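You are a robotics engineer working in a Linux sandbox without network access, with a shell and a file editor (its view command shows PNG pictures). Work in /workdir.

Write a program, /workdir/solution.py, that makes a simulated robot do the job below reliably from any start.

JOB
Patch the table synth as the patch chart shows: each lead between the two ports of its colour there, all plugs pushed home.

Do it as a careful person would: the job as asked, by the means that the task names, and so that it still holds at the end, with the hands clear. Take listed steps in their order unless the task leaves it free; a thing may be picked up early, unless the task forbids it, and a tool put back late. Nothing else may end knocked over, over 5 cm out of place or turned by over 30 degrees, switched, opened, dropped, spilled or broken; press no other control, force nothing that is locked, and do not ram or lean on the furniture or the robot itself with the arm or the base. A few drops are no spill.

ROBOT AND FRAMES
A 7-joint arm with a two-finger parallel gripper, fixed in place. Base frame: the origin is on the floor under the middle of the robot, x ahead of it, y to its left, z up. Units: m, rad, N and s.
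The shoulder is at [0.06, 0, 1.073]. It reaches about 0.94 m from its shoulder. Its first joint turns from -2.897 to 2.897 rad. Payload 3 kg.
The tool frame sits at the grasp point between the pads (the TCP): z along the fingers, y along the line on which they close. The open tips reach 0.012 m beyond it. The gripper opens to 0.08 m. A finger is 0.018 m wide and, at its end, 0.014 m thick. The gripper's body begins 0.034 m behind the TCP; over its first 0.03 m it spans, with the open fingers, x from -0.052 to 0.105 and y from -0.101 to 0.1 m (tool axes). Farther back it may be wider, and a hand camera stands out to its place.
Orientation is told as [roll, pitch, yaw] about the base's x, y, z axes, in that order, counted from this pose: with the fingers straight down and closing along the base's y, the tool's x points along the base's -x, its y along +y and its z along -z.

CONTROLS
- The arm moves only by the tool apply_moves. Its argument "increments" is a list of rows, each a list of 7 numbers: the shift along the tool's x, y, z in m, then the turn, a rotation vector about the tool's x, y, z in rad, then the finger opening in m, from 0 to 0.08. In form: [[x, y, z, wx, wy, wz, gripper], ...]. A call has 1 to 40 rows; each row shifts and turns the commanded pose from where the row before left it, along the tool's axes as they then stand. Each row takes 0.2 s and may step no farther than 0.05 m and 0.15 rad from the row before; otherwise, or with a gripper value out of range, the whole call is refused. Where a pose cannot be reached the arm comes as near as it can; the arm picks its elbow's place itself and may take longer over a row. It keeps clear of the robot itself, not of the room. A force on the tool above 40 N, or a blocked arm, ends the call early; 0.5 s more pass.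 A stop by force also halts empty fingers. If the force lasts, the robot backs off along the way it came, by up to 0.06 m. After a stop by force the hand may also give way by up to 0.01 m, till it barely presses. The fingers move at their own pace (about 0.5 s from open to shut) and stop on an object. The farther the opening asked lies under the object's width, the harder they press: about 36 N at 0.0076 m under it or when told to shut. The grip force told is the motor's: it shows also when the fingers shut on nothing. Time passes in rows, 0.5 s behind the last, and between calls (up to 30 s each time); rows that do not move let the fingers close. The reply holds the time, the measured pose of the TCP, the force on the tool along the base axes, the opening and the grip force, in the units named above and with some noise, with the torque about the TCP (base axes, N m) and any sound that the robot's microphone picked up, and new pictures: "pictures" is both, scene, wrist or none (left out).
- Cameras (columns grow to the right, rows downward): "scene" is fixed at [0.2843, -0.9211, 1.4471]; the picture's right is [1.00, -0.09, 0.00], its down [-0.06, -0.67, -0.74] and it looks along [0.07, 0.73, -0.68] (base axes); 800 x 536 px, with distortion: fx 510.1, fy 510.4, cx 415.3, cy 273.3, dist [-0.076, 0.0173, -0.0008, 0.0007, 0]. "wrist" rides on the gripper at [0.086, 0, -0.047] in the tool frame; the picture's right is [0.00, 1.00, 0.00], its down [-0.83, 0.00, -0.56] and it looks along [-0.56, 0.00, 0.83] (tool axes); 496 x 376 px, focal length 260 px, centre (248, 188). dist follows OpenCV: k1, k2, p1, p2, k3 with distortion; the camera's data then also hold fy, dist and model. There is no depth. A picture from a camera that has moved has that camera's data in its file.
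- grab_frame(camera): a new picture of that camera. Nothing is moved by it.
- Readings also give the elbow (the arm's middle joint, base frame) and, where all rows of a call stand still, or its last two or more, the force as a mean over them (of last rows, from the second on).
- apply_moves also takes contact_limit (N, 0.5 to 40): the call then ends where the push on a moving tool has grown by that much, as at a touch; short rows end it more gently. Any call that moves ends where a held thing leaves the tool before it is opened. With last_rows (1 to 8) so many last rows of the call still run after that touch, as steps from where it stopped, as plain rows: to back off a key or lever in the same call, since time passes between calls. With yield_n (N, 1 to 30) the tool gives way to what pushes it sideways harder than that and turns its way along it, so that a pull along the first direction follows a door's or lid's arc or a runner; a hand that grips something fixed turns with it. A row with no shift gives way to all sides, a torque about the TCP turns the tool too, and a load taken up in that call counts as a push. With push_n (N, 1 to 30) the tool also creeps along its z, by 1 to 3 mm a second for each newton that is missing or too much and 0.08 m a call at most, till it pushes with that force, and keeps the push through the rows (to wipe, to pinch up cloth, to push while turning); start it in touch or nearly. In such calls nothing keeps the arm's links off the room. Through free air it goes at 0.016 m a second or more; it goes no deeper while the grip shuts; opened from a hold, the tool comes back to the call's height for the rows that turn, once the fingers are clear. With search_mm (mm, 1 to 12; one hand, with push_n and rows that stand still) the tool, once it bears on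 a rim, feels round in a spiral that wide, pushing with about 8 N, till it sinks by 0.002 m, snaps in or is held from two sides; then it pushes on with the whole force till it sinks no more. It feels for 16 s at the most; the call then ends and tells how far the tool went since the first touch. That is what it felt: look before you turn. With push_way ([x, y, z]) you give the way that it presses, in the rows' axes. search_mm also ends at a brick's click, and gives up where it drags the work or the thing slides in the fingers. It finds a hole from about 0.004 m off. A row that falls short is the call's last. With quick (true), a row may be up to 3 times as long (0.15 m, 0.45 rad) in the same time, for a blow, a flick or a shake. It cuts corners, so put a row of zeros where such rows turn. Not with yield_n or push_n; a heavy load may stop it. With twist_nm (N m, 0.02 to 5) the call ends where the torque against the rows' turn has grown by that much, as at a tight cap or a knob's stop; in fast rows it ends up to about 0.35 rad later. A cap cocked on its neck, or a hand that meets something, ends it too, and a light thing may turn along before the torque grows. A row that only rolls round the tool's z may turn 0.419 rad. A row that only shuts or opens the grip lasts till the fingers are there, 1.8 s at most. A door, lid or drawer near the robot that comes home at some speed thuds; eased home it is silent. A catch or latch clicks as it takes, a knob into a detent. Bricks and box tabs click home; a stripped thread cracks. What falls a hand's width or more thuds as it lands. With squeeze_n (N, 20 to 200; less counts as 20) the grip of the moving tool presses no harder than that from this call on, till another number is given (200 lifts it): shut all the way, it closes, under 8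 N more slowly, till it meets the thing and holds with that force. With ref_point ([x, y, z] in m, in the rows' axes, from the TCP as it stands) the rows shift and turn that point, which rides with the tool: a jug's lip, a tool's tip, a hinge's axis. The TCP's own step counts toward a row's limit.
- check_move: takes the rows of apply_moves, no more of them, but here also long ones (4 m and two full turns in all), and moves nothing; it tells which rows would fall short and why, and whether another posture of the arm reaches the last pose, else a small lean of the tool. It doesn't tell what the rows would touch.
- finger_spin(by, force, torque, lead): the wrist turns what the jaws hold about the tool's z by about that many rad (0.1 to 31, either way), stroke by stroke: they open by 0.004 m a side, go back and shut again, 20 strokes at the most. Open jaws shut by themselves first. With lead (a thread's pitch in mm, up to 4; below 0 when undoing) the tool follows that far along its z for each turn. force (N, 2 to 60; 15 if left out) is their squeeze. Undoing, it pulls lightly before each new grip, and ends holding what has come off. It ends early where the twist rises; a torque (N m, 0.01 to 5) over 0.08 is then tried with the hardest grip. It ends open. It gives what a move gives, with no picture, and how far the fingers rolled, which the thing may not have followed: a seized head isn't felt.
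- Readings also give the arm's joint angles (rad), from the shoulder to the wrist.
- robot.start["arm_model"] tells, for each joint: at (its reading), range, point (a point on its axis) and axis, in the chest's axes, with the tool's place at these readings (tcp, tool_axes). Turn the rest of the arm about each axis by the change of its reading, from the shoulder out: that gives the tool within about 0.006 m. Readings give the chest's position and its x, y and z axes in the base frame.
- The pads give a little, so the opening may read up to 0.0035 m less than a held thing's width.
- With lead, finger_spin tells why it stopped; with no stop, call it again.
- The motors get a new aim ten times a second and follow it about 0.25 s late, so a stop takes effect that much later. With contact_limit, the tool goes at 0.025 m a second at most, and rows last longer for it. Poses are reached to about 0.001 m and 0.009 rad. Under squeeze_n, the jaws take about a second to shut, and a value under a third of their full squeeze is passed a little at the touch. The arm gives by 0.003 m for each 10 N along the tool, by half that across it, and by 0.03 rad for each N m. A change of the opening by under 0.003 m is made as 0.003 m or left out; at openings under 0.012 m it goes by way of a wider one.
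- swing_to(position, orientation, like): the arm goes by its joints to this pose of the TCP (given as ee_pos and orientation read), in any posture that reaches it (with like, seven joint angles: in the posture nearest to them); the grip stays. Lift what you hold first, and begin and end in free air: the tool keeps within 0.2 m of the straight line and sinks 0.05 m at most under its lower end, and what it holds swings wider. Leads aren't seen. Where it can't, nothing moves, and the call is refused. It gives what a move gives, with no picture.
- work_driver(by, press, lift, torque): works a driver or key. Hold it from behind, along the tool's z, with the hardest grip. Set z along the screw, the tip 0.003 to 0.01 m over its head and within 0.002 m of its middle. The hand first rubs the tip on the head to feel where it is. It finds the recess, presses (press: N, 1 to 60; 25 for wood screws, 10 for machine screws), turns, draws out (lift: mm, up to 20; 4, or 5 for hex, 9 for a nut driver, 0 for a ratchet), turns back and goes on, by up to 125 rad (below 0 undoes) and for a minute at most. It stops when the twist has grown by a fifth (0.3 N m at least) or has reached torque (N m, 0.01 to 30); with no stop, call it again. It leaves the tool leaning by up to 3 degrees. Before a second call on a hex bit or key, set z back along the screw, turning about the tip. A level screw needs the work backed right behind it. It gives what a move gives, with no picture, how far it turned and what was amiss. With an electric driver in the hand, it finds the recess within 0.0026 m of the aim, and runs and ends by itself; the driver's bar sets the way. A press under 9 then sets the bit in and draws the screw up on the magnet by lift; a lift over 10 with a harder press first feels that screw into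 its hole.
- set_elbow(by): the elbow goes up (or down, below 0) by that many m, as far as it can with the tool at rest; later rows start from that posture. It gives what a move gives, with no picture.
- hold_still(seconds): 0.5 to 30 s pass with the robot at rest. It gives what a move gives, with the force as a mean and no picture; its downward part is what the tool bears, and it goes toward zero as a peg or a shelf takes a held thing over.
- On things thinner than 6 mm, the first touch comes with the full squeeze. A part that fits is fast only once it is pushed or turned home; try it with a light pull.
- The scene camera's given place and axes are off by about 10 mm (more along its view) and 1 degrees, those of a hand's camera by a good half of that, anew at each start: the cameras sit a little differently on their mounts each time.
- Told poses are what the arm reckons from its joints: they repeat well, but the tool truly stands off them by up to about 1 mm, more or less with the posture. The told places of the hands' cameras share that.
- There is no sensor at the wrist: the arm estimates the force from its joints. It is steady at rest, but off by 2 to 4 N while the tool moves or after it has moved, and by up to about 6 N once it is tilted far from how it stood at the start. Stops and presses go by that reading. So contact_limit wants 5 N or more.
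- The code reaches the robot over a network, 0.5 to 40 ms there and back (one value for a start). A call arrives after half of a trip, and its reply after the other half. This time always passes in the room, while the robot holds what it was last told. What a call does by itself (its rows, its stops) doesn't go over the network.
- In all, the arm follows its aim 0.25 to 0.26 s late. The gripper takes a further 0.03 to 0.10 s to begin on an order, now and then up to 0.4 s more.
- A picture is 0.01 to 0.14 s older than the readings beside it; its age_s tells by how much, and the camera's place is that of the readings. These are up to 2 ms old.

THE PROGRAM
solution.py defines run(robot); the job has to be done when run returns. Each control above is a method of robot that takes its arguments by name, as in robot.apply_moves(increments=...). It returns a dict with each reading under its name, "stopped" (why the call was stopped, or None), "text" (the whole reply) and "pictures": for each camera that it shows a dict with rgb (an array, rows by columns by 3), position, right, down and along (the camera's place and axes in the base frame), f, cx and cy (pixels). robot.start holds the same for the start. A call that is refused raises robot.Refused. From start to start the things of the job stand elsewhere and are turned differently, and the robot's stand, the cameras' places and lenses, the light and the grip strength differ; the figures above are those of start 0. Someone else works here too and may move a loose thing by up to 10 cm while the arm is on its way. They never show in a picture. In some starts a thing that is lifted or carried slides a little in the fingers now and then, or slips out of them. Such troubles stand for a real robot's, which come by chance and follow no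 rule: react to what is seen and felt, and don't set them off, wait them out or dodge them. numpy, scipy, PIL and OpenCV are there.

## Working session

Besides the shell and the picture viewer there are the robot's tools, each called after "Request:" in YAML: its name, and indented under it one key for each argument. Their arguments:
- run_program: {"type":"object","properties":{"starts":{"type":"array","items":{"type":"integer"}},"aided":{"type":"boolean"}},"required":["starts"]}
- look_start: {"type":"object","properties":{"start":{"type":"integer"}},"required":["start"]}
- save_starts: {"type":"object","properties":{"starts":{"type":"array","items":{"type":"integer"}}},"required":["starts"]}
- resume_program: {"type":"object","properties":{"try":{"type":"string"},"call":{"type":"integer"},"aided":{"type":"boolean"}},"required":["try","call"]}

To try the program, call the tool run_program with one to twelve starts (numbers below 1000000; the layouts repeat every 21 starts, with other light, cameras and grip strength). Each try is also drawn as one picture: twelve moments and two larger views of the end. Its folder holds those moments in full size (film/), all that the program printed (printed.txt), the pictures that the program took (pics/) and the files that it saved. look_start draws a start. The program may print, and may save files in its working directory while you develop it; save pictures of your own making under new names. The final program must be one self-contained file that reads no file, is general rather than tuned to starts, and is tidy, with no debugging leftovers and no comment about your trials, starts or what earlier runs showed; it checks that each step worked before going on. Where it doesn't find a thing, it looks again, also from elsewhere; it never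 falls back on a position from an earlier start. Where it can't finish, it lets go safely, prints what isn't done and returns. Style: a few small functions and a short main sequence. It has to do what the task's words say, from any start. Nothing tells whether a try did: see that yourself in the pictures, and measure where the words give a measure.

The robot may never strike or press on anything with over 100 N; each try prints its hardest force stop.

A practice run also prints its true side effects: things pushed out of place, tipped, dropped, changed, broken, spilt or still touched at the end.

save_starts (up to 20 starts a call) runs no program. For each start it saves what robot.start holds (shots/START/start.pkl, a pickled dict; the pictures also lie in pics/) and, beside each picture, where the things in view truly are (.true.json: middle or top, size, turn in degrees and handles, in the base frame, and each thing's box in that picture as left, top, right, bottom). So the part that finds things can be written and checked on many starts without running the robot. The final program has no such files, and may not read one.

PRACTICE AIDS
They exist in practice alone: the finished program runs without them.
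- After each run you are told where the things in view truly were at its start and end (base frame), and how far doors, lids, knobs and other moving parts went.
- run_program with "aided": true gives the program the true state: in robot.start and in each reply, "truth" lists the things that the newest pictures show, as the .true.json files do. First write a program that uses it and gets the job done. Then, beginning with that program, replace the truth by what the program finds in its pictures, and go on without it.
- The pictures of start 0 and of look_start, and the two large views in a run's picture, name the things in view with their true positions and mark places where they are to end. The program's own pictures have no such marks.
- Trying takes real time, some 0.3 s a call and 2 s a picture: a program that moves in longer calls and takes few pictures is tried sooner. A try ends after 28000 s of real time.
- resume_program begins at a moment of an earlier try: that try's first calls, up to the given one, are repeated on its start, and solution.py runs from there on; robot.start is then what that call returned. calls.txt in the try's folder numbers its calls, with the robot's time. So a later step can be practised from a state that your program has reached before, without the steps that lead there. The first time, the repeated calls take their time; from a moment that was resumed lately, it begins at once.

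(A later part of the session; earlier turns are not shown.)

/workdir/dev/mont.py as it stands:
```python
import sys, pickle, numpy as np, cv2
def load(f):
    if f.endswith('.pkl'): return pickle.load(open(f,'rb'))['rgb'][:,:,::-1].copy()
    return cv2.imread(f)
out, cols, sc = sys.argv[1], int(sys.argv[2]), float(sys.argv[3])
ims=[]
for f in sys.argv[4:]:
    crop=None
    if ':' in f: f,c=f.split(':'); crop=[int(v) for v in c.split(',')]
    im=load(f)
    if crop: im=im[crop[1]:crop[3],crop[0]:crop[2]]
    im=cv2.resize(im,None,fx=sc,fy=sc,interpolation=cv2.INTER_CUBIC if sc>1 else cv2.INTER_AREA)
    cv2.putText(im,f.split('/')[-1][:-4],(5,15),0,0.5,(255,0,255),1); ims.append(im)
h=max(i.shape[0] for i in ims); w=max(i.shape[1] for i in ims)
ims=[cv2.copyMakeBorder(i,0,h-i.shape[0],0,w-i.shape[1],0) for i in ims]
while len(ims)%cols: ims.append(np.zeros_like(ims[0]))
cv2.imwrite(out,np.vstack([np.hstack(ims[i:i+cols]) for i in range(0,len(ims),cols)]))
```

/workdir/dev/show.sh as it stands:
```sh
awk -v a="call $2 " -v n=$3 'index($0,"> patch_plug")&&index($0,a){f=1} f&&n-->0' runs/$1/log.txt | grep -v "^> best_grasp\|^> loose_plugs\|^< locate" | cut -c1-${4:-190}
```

```bash
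cd /workdir; tail -n 20 runs/035*/summary.txt; python3 dev/brief.py runs/035* | grep "==\|PUT\|STOP\|bump\|tug\|OUT\|THUD\|REACH" | cut -c1-230; python3 dev/mont.py v/a.png 4 0.8 runs/035*/*end.pkl
```

```text
==> runs/035_start46/summary.txt <==
All plugs are home.

==> runs/035_start47/summary.txt <==
red there is no room for the fingers
green no plug lies free
red no plug lies free
green the fingers missed a plug
All plugs are home.

==> runs/035_start51/summary.txt <==
yellow a plug is no longer where it was
All plugs are home.

==> runs/035_start64/summary.txt <==
All plugs are home.

==> runs/035_start65/summary.txt <==
All plugs are home.

==> runs/035_start69/summary.txt <==
red there is no room for the fingers
green something lies in the fingers' way
orange there is no room for the fingers
green something lies in the fingers' way
red something lies in the fingers' way
All plugs are home.

==> runs/035_start71/summary.txt <==
All plugs are home.

==> runs/035_start74/summary.txt <==
yellow a plug is no longer where it was
yellow a plug is no longer where it was
All plugs are home.

==> runs/035_start79/summary.txt <==
yellow no plug lies free
yellow the fingers missed a cord
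yellow no plug lies free
All plugs are home.

==> runs/035_start80/summary.txt <==
red the fingers missed a plug
All plugs are home.
== runs/035_start46
== runs/035_start47
white c145 t389: pic034 MT[5,0] tilt? pitch-0.00  REACH REACH REACH REACH REACH
blue c235 t611: pic048 MT[2,1] tilt4 pitch-0.04 pPP STOPrPr!
red c278 t720: !best_grasp: there is no room for the fingers pic057 PUT SEARCH TOW g(r0.0 p0.00) PUT PUT SEARCH
green c354 t896: !best_grasp: there is no room for the fingers SEARCH !locate: no plug lies free PUT SEARCH TOW g(r0.0 p0.00) PUT PUT SEARCH
red c521 t1315: !best_grasp: there is no room for the fingers SEARCH !locate: no plug lies free PUT SEARCH TOW g(r0.0 p0.00) PUT PUT SEARCH
green c605 t1501: pic150 g(r-0.1 p0.35) !pick: the fingers missed a plug PUT SEARCH
yellow c650 t1605: pic161 MT[1,1] tilt2 pitch-0.00 pPP! STOP
red c738 t1829: pic175 MT[1,0] tilt1 pitch-0.06 ppP! STOP
== runs/035_start51
white c66 t169: pic020 MT[5,0] tilt? pitch-0.02 pP! STOP
yellow c522 t1316: pic097 !pick: a plug is no longer where it was PUT SEARCH
== runs/035_start64
white c64 t173: pic020 STOP MT[5,0] tilt? pitch0.02 pPP!
blue c193 t498: pic041 MT[4,0] tilt2 pitch-0.00 pPP! STOP
== runs/035_start65
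yellow c501 t1281: pic090 g(r0.0 p0.17) MT[2,0] tilt1 pitch-0.01 pPP! STOP
== runs/035_start69
red c25 t60: pic015 !best_grasp: there is no room for the fingers PUT SEARCH TOW g(r0.0 p0.00) PUT PUT SEARCH
green c270 t700: pic064 bump !take: something lies in the fingers' way PUT SEARCH TOW g(r0.0 p-0.30) PUT PUT SEARCH
orange c431 t1105: pic099 !best_grasp: there is no room for the fingers PUT SEARCH TOW g(r0.0 p0.00) PUT PUT SEARCH
green c503 t1282: pic120 g(r0.0 p0.00) bump !take: something lies in the fingers' way PUT SEARCH TOW g(r0.0 p0.00) PUT PUT SEARCH
orange c624 t1607: pic148 MT[1,2] tilt4 pitch-0.01 ppP! STOP
red c846 t2170: SWING pic183 !take: something lies in the fingers' way PUT SEARCH TOW g(r0.0 p0.00) PUT PUT SEARCH
== runs/035_start71
== runs/035_start74
purple c148 t386: pic034 g(r0.0 p0.00) MT[0,1] tilt4 pitch0.03 pp! STOP
red c277 t712: REACH SWING SWING pic055 MT[1,0] tilt2 pitch0.00 pP!
yellow c539 t1394: SWING pic097 !pick: a plug is no longer where it was PUT SEARCH
yellow c566 t1450: pic108 !pick: a plug is no longer where it was PUT SEARCH
== runs/035_start79
purple c198 t500: SWING pic041 g(r0.1 p0.35) MT[4,1] tilt10 pitch-0.08 prpr STOP pp!
orange c337 t865: pic062 g(r0.0 p0.17) MT[1,2] tilt9 pitch0.03p prpPP! STOP
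yellow c469 t1198: REACH SWING SWING !best_grasp: there is no room for the fingers SEARCH !locate: no plug lies free PUT SEARCH TOW g(r0.0 p0.00) !tow: the fingers missed a cord PUT SEARCH
yellow c640 t1596: !best_grasp: there is no room for the fingers SEARCH !locate: no plug lies free PUT SEARCH TOW g(r0.0 p0.30) PUT PUT SEARCH
== runs/035_start80
green c242 t620: pic048 g(r0.0 p0.00) MT[5,1] tilt3 pitch0.01 ppPr! STOP
red c286 t723: pic055 !pick: the fingers missed a plug PUT SEARCH
orange c422 t1048: pic080 MT[3,0] tilt0 pitch0.01 pPPPr! STOP
```

View /workdir/v/a.png

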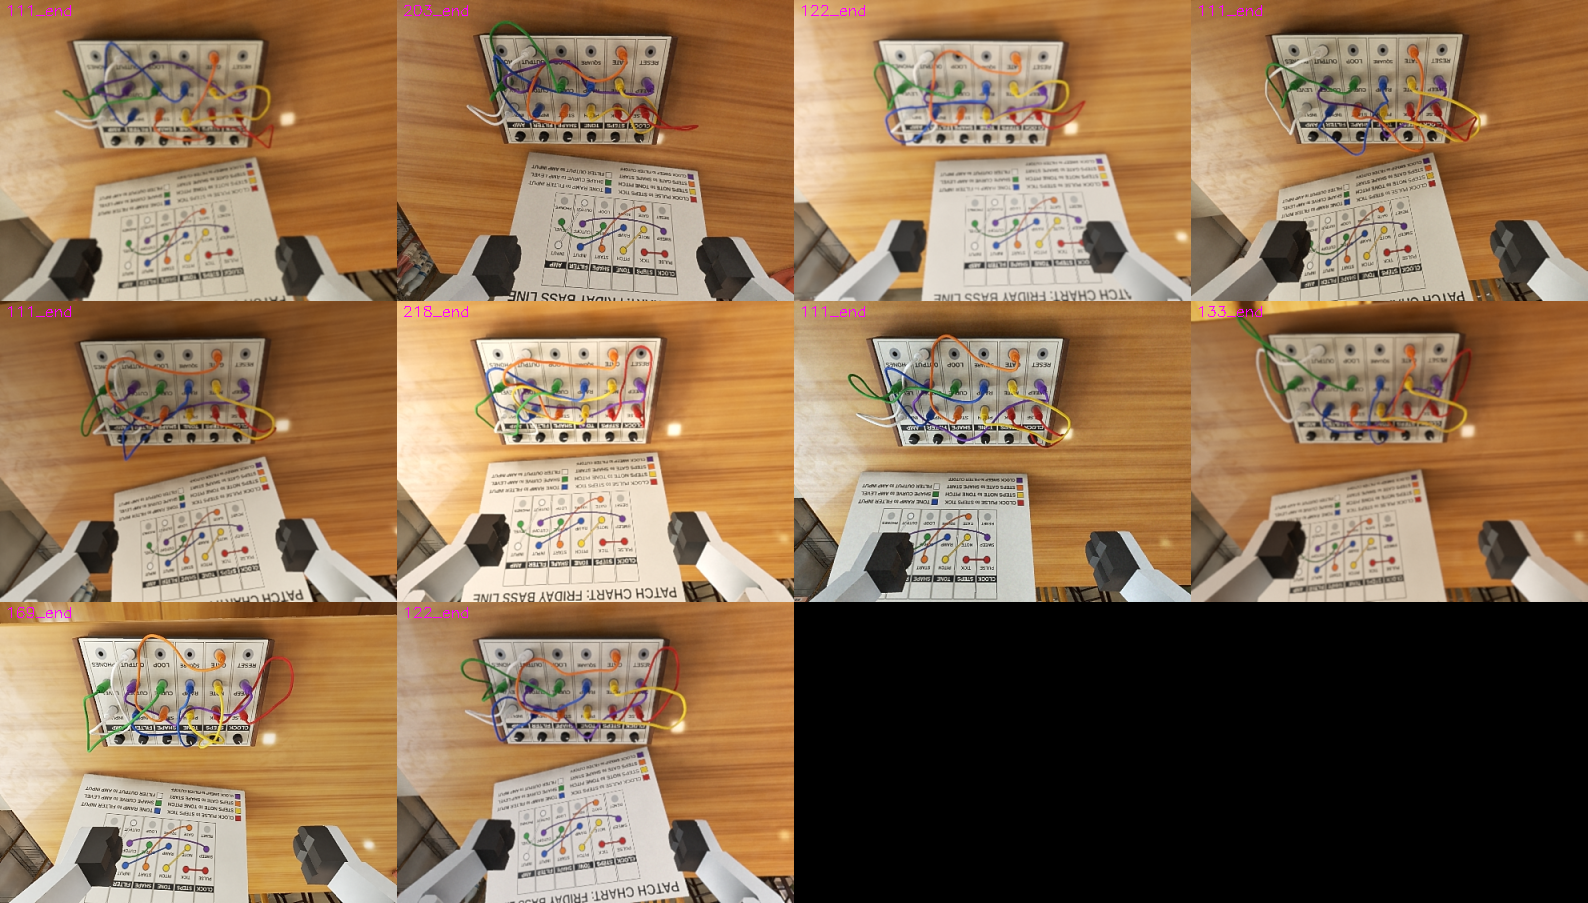

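```bash
cd /workdir && bash dev/show.sh 035_start47 145 34 260 | tail -16; echo; bash dev/show.sh 035_start64 64 22 260 | tail -12; echo; bash dev/show.sh 035_start79 198 50 200 | tail -28
```

```text
> stand_up [[-0.003  -0.      0.0083], [0.9394 0.     0.3429]] call 160 t 420.1 q [2.41, -0.944, -2.018, 2.258, -1.564, 1.115, -0.719]
< stand_up [-0.0059  0.      0.0593] cpu 0.2
> measure_tip [[5, 0], [-0.0059  0.      0.0593], -0.6690] call 168 t 449.4 q [2.712, -0.641, -2.07, 2.264, -0.885, 0.747, 1.941]
  pic 036_measure_tip
   172 {'contact_limit': 6} [0.4246, 0.342, 0.8338] [0.002, -0.004, -0.669] F [0.6, 1.6, 0.3] 0.0134  stopped in row 6: the force on the tool changed by as much as was asked; th
  pic 037_measure_tip
  pic 038_measure_tip
< find_pin [0.9506, -0.0004, 0.0618] cpu 0.0
< measure_tip [-0.0057 -0.0004  0.0599] cpu 0.7
> enter [[5, 0], [-0.0057 -0.0004  0.0599], -0.6690, -0.0040] call 177 t 466.6 q [2.812, -0.634, -2.11, 2.293, -0.908, 0.707, 2.042]
   180 {'contact_limit': 6} [0.4319, 0.3513, 0.8203] [-0.004, -0.002, -0.668] F [1.7, 1.6, -4.5] 0.0134  stopped in row 8: the force on the tool changed by as much as was asked; th
< enter True cpu 0.0
> push_home [[5, 0], [-0.0057 -0.0004  0.0599]] call 180 t 470.5 q [2.848, -0.668, -2.154, 2.279, -0.946, 0.696, 2.065]
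  reach 181 apply_moves [2.861, -0.679, -2.168, 2.272, -0.956, 0.695, 2.07] out of reach, approached as far as the arm can: row 3 (row 3: joint 1, 7 at its end (1 is at the shoulder); short by 0.0 m and 0.0 rad)
  reach 182 apply_moves [2.861, -0.679, -2.169, 2.274, -0.96, 0.691, 2.072] out of reach, approached as far as the arm can: row 1 (row 1: joint 1, 7 at its end (1 is at the shoulder); short by 0.0 m and 0.0 rad)
> twist [[5, 0], 28] call 182 t 472.3 q [2.861, -0.679, -2.169, 2.274, -0.96, 0.691, 2.072]

< loose_plugs [[0.9524, [ 0.4694 -0.1971  0.735   5.178   0.    ]]] cpu 4.2
< best_grasp [[ 0.4676 -0.1935  0.7429  0.      0.17    2.0364], 0.0230, [ 0.4694 -0.1971  0.735   5.178   0.    ], [[-0.0013  0.      0.0077], [ 0.9856 -0.      0.1692]]] cpu 0.4
  pic 020_pick
  pic 021_pick
< loose_plugs [[0.8767, [ 0.4689 -0.1963  0.735   5.1539  0.    ]]] cpu 4.0
< best_grasp [[ 0.4672 -0.1926  0.7439  0.      0.35    2.0123], 0.0230, [ 0.4689 -0.1963  0.735   5.1539  0.    ], [[-0.003   0.      0.0083], [ 0.9394 -0.      0.3429]]] cpu 0.3
> take [[ 0.4672 -0.1926  0.7439  0.      0.35    2.0123]] call 74 t 190.5 q [0.112, 0.262, -0.494, 2.635, 0.049, 0.15, -2.442]
   79 {'squeeze_n': 20} [0.4671, -0.1928, 0.7444] [0.002, 0.346, 2.012] F [1.8, 0.0, -0.1] 0.0132  stopped in row 1: the force on the tool passed its limit at 40 N (the readi
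< pick [[-0.003   0.      0.0083], [ 0.9394 -0.      0.3429]] cpu 9.0
> stand_up [[-0.003   0.      0.0083], [ 0.9394 -0.      0.3429]] call 80 t 205.1 q [0.3, 0.478, -0.644, 2.66, -0.112, -0.138, -2.154]
< stand_up [-0.0059  0.      0.0593] cpu 0.1
> measure_tip [[5, 0], [-0.0059  0.      0.0593], -1.5218] call 89 t 236.2 q [1.316, 0.81, -1.379, 2.519, 1.182, 0.883, 0.759]

  landing (4, 1) [0.7022 0.0313 0.7304]
< lay_out [4, 1] cpu 0.1
> measure_tip [[4, 1], [-0.0059  0.      0.0615], -0.2850] call 228 t 591.2 q [0.332, -0.065, -0.112, 2.599, -0.017, 0.613, 0.52]
  pic 043_measure_tip
   232 {'contact_limit': 6} [0.4583, 0.0912, 0.8401] [0.005, -0.003, -0.286] F [-3.7, 0.1, 2.1] 0.0124  stopped in row 6: the force on the tool changed by as much as was asked; th
  pic 044_measure_tip
  pic 045_measure_tip
   truth in hand purple plug [-0.0063 -0.0006  0.0291] 10
< find_pin [0.9205, -0.0006, 0.0733] cpu 0.0
< measure_tip [-0.0007 -0.0009  0.0647] cpu 0.6
> enter [[4, 1], [-0.0007 -0.0009  0.0647], -0.2850, -0.0810] call 237 t 604.7 q [0.333, 0.106, -0.084, 2.669, 0.012, 0.365, 0.525]
   239 {'contact_limit': 6} [0.4609, 0.1034, 0.831] [0.002, -0.08, -0.288] F [-1.6, 0.3, 0.8] 0.0124  stopped in row 6: the force on the tool changed by as much as was asked; th
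< enter True cpu 0.0
> push_home [[4, 1], [-0.0007 -0.0009  0.0647]] call 239 t 607.5 q [0.363, 0.131, -0.112, 2.719, -0.11, 0.223, 0.646]
   240 {'push_n': 14.0, 'yield_n': 3} [0.4608, 0.1036, 0.8308] [0.001, -0.086, -0.288] F [-3.7, -1.3, 13.0] 0.0124  None
   241 {'push_n': 14.0} [0.4616, 0.1029, 0.8313] [0.002, 0.005, -0.281] F [-16.3, 2.6, 16.7] 0.0124  None
   242 {'push_n': 14.0, 'yield_n': 3} [0.4609, 0.1029, 0.8307] [0.002, 0.003, -0.285] F [-3.9, 0.1, 13.3] 0.0124  None
   243 {'push_n': 14.0} [0.4541, 0.1042, 0.8229] [-0.007, -0.035, -0.279] F [-1.8, -0.5, -0.3] 0.0004  stopped in row 5: the force on the tool passed its limit at 50 N (the readi
> regrip [[4, 1]] call 244 t 614.4 q [0.337, 0.147, -0.075, 2.712, -0.052, 0.255, 0.592]
< regrip [0.    0.    0.056] cpu 0.0
> push_home [[4, 1], [0.    0.    0.056]] call 248 t 622.1 q [0.316, 0.187, -0.066, 2.651, 0.033, 0.311, 0.497]
   249 {'push_n': 14.0, 'yield_n': 3} [0.468, 0.1005, 0.8142] [-0.005, 0.002, -0.277] F [-2.5, -0.4, 9.5] 0.0124  None
   250 {'push_n': 28.5, 'yield_n': 3} [0.4672, 0.1005, 0.8031] [-0.002, -0.002, -0.279] F [-6.9, -0.6, 21.6] 0.0126 snap None
   251 {} [0.4672, 0.1005, 0.8031] [-0.004, -0.004, -0.279] F [-4.1, -0.2, 13.7] 0.0126  None
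> come_free [] call 253 t 629.5 q [0.323, 0.061, -0.08, 2.669, 0.009, 0.417, 0.515]
> patch_plug [purple] call 254 t 637.3 q [0.304, -0.344, -0.061, 2.552, -0.031, 0.929, 0.546]
> pick [purple] call 254 t 637.3 q [0.304, -0.344, -0.061, 2.552, -0.031, 0.929, 0.546]
> locate [purple] call 254 t 637.3 q [0.304, -0.344, -0.061, 2.552, -0.031, 0.929, 0.546]
```

```bash
cd /workdir && bash dev/show.sh 035_start74 539 45 200 | grep "^<\|^!"; A=runs/035_start74; B=runs/035_start80; C=runs/035_start69; python3 dev/mont.py v/a.png 4 0.8 $A/096*.pkl $A/098*.pkl $A/107*.pkl $A/109*.pkl $B/056*.pkl $B/060*.pkl $C/016*.pkl $C/065*.pkl $C/100*.pkl $C/121*.pkl $C/184*.pkl runs/035_start47/151*.pkl
```

```text
< loose_plugs [[0.8201, [ 0.5684 -0.0157  0.8002  2.0849  0.0686]], [0.8195, [ 0.5543 -0.0165  0.7362  2.0452  0.    ]]] cpu 2.5
< best_grasp [[ 0.5704 -0.0192  0.8088  0.      0.35   -1.0567], 0.0230, [ 0.5684 -0.0157  0.8002  2.0849  0.0686], [[-0.003   0.      0.0083], [0.9607 0.     0.2777]]] cpu 0.4
< loose_plugs [[0.8721, [ 0.5552 -0.0182  0.7362  2.0524  0.    ]], [0.8589, [ 0.5862 -0.0016  0.7362  2.0757  0.    ]]] cpu 2.6
! pick: a plug is no longer where it was
! patch_plug: a plug is no longer where it was
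< loose_plugs [] cpu 1.1
< loose_plugs [[0.7470, [ 0.554  -0.0167  0.7362  2.0571  0.    ]], [0.7190, [ 0.585  -0.0001  0.7362  2.0867  0.    ]]] cpu 2.2
< loose_plugs [[0.8284, [ 0.5685 -0.0155  0.8011  2.0923  0.0152]], [0.8129, [ 0.5535 -0.017   0.7362  2.0662  0.    ]]] cpu 2.3
< best_grasp [[ 0.5705 -0.019   0.8099  0.      0.35   -1.0493], 0.0230, [ 0.5685 -0.0155  0.8011  2.0923  0.0152], [[-0.003   0.      0.0083], [0.9445 0.     0.3286]]] cpu 0.3
```

View /workdir/v/a.png

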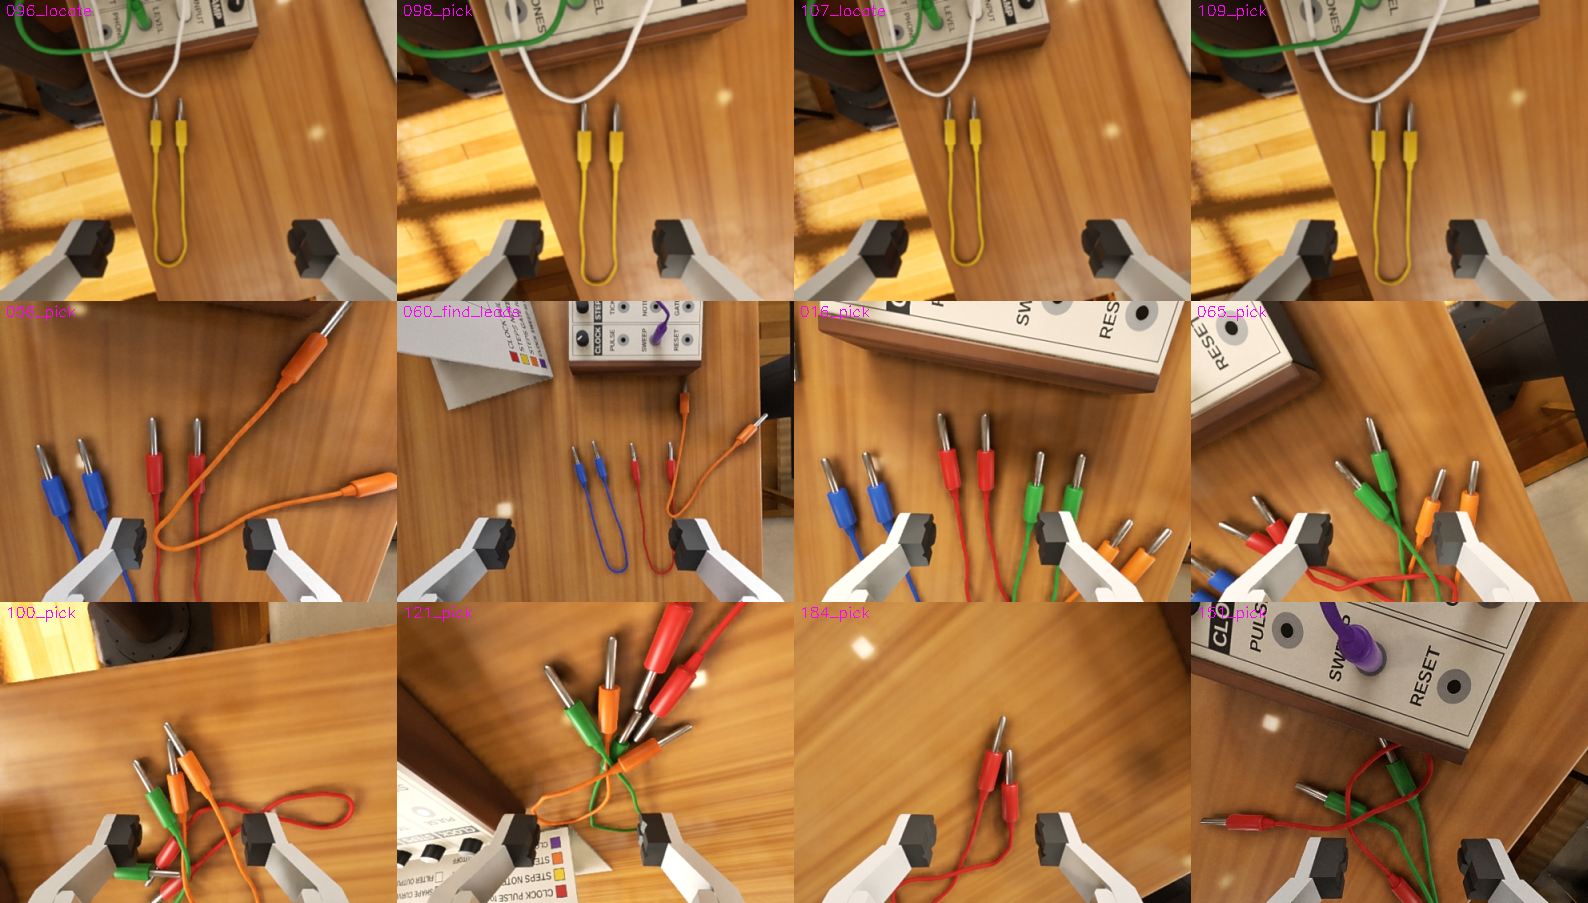

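```bash
cd /workdir && bash dev/show.sh 035_start47 145 48 200 | grep "^>\|reach" | cut -c1-200; echo; grep -A9 "^> tow" runs/035_start79/log.txt | cut -c1-200; python3 dev/t32.py $(ls runs/035*/*tow.pkl | awk 'NR%3==1' | sed 's/_tow.pkl//')
```

```text
> patch_plug [white] call 145 t 388.8 q [1.716, -0.552, -0.846, 2.552, -0.471, 1.033, 1.742]
> pick [white] call 145 t 388.8 q [1.716, -0.552, -0.846, 2.552, -0.471, 1.033, 1.742]
> locate [white] call 145 t 388.8 q [1.716, -0.552, -0.846, 2.552, -0.471, 1.033, 1.742]
> take [[0.5371 0.1688 0.7448 0.     0.35   2.1606]] call 155 t 406.8 q [2.342, -0.876, -1.922, 2.288, -1.48, 1.129, -0.777]
> stand_up [[-0.003  -0.      0.0083], [0.9394 0.     0.3429]] call 160 t 420.1 q [2.41, -0.944, -2.018, 2.258, -1.564, 1.115, -0.719]
> measure_tip [[5, 0], [-0.0059  0.      0.0593], -0.6690] call 168 t 449.4 q [2.712, -0.641, -2.07, 2.264, -0.885, 0.747, 1.941]
> enter [[5, 0], [-0.0057 -0.0004  0.0599], -0.6690, -0.0040] call 177 t 466.6 q [2.812, -0.634, -2.11, 2.293, -0.908, 0.707, 2.042]
> push_home [[5, 0], [-0.0057 -0.0004  0.0599]] call 180 t 470.5 q [2.848, -0.668, -2.154, 2.279, -0.946, 0.696, 2.065]
  reach 181 apply_moves [2.861, -0.679, -2.168, 2.272, -0.956, 0.695, 2.07] out of reach, approached as far as the arm can: row 3 (row 3: joint 1, 7 at its end (1 is at the shoulder); short by 0.0 m a
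  reach 182 apply_moves [2.861, -0.679, -2.169, 2.274, -0.96, 0.691, 2.072] out of reach, approached as far as the arm can: row 1 (row 1: joint 1, 7 at its end (1 is at the shoulder); short by 0.0 m a
> twist [[5, 0], 28] call 182 t 472.3 q [2.861, -0.679, -2.169, 2.274, -0.96, 0.691, 2.072]
  reach 183 apply_moves [2.866, -0.7, -2.176, 2.265, -0.988, 0.698, 2.058] out of reach, approached as far as the arm can: row 5 (row 5: joint 1, 7 at its end (1 is at the shoulder); short by 0.0 m an
  reach 184 apply_moves [2.864, -0.702, -2.178, 2.267, -0.993, 0.691, 2.059] out of reach, approached as far as the arm can: row 1 (row 1: joint 1, 7 at its end (1 is at the shoulder); short by 0.0 m 
> twist [[5, 0], 28] call 184 t 474.6 q [2.864, -0.702, -2.178, 2.267, -0.993, 0.691, 2.059]
  reach 185 apply_moves [2.854, -0.74, -2.173, 2.26, -1.047, 0.702, 2.07] out of reach, approached as far as the arm can: row 6 (row 6: joint 1, 7 at its end (1 is at the shoulder); short by 0.0 m and
> come_free [] call 188 t 480.7 q [2.721, -0.649, -2.009, 2.299, -0.92, 0.766, 1.997]
> patch_plug [blue] call 189 t 488.4 q [2.262, -0.475, -1.414, 2.22, -0.539, 1.08, 1.77]
  reach 191 swing_to [0.752, -0.445, -0.002, 2.189, 0.002, 1.391, -0.782] ]
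> pick [blue] call 191 t 496.8 q [0.752, -0.445, -0.002, 2.189, 0.002, 1.391, -0.782]
> locate [blue] call 191 t 496.8 q [0.752, -0.445, -0.002, 2.189, 0.002, 1.391, -0.782]

> tow [yellow] call 513 t 1296.1 q [-0.023, 0.654, -0.162, 1.272, 0.421, 1.681, 0.583]
  pic 100_tow
  pic 101_tow
  pic 102_tow
> best_grasp [<generator object cord_grasps at 0x7f1d977ad0c0>, [V, V, V], 1] call 519 t 1304.3 q [0.218, 0.028, -0.157, 2.267, 0.148, 0.953, 0.777]
< best_grasp [[0.661  0.0859 0.7876 0.     0.     0.814 ], 0.0140, 0.1667] cpu 0.9
> take [[0.661  0.0859 0.7876 0.     0.     0.814 ], 0.0050] call 520 t 1304.3 q [0.218, 0.028, -0.157, 2.267, 0.148, 0.953, 0.777]
! tow: the fingers missed a cord
yellow the fingers missed a cord
> recover [yellow] call 527 t 1321.2 q [0.15, 0.635, -0.009, 1.97, 0.007, 0.545, -0.679]
--
> tow [yellow] call 680 t 1676.3 q [0.152, 0.691, -0.426, 1.262, 0.555, 1.723, 0.513]
  pic 143_tow
  pic 144_tow
  pic 145_tow
> best_grasp [<generator object cord_grasps at 0x7f1d977ad0c0>, [V, V, V], 1] call 686 t 1685.5 q [0.545, 0.031, -0.485, 2.271, 0.155, 0.946, 0.771]
< best_grasp [[0.6944 0.0846 0.7461 0.     0.3    0.5682], 0.0140, 0.1811] cpu 1.3
> take [[0.6944 0.0846 0.7461 0.     0.3    0.5682], 0.0050] call 687 t 1685.5 q [0.545, 0.031, -0.485, 2.271, 0.155, 0.946, 0.771]
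   690 {'contact_limit': 7} [0.6943, 0.0843, 0.7444] [-0.005, 0.302, 0.567] F [-2.8, 0.7, 2.7] 0.0141  stopped in row 8: the force on the tool changed by as much as was asked; th
> put_down [yellow, 0.1811] call 692 t 1701.0 q [0.393, 0.925, -0.278, 1.532, 0.127, 0.99, -0.463]
  landing (4, 1) [ 0.6795 -0.0271  0.7304]
```

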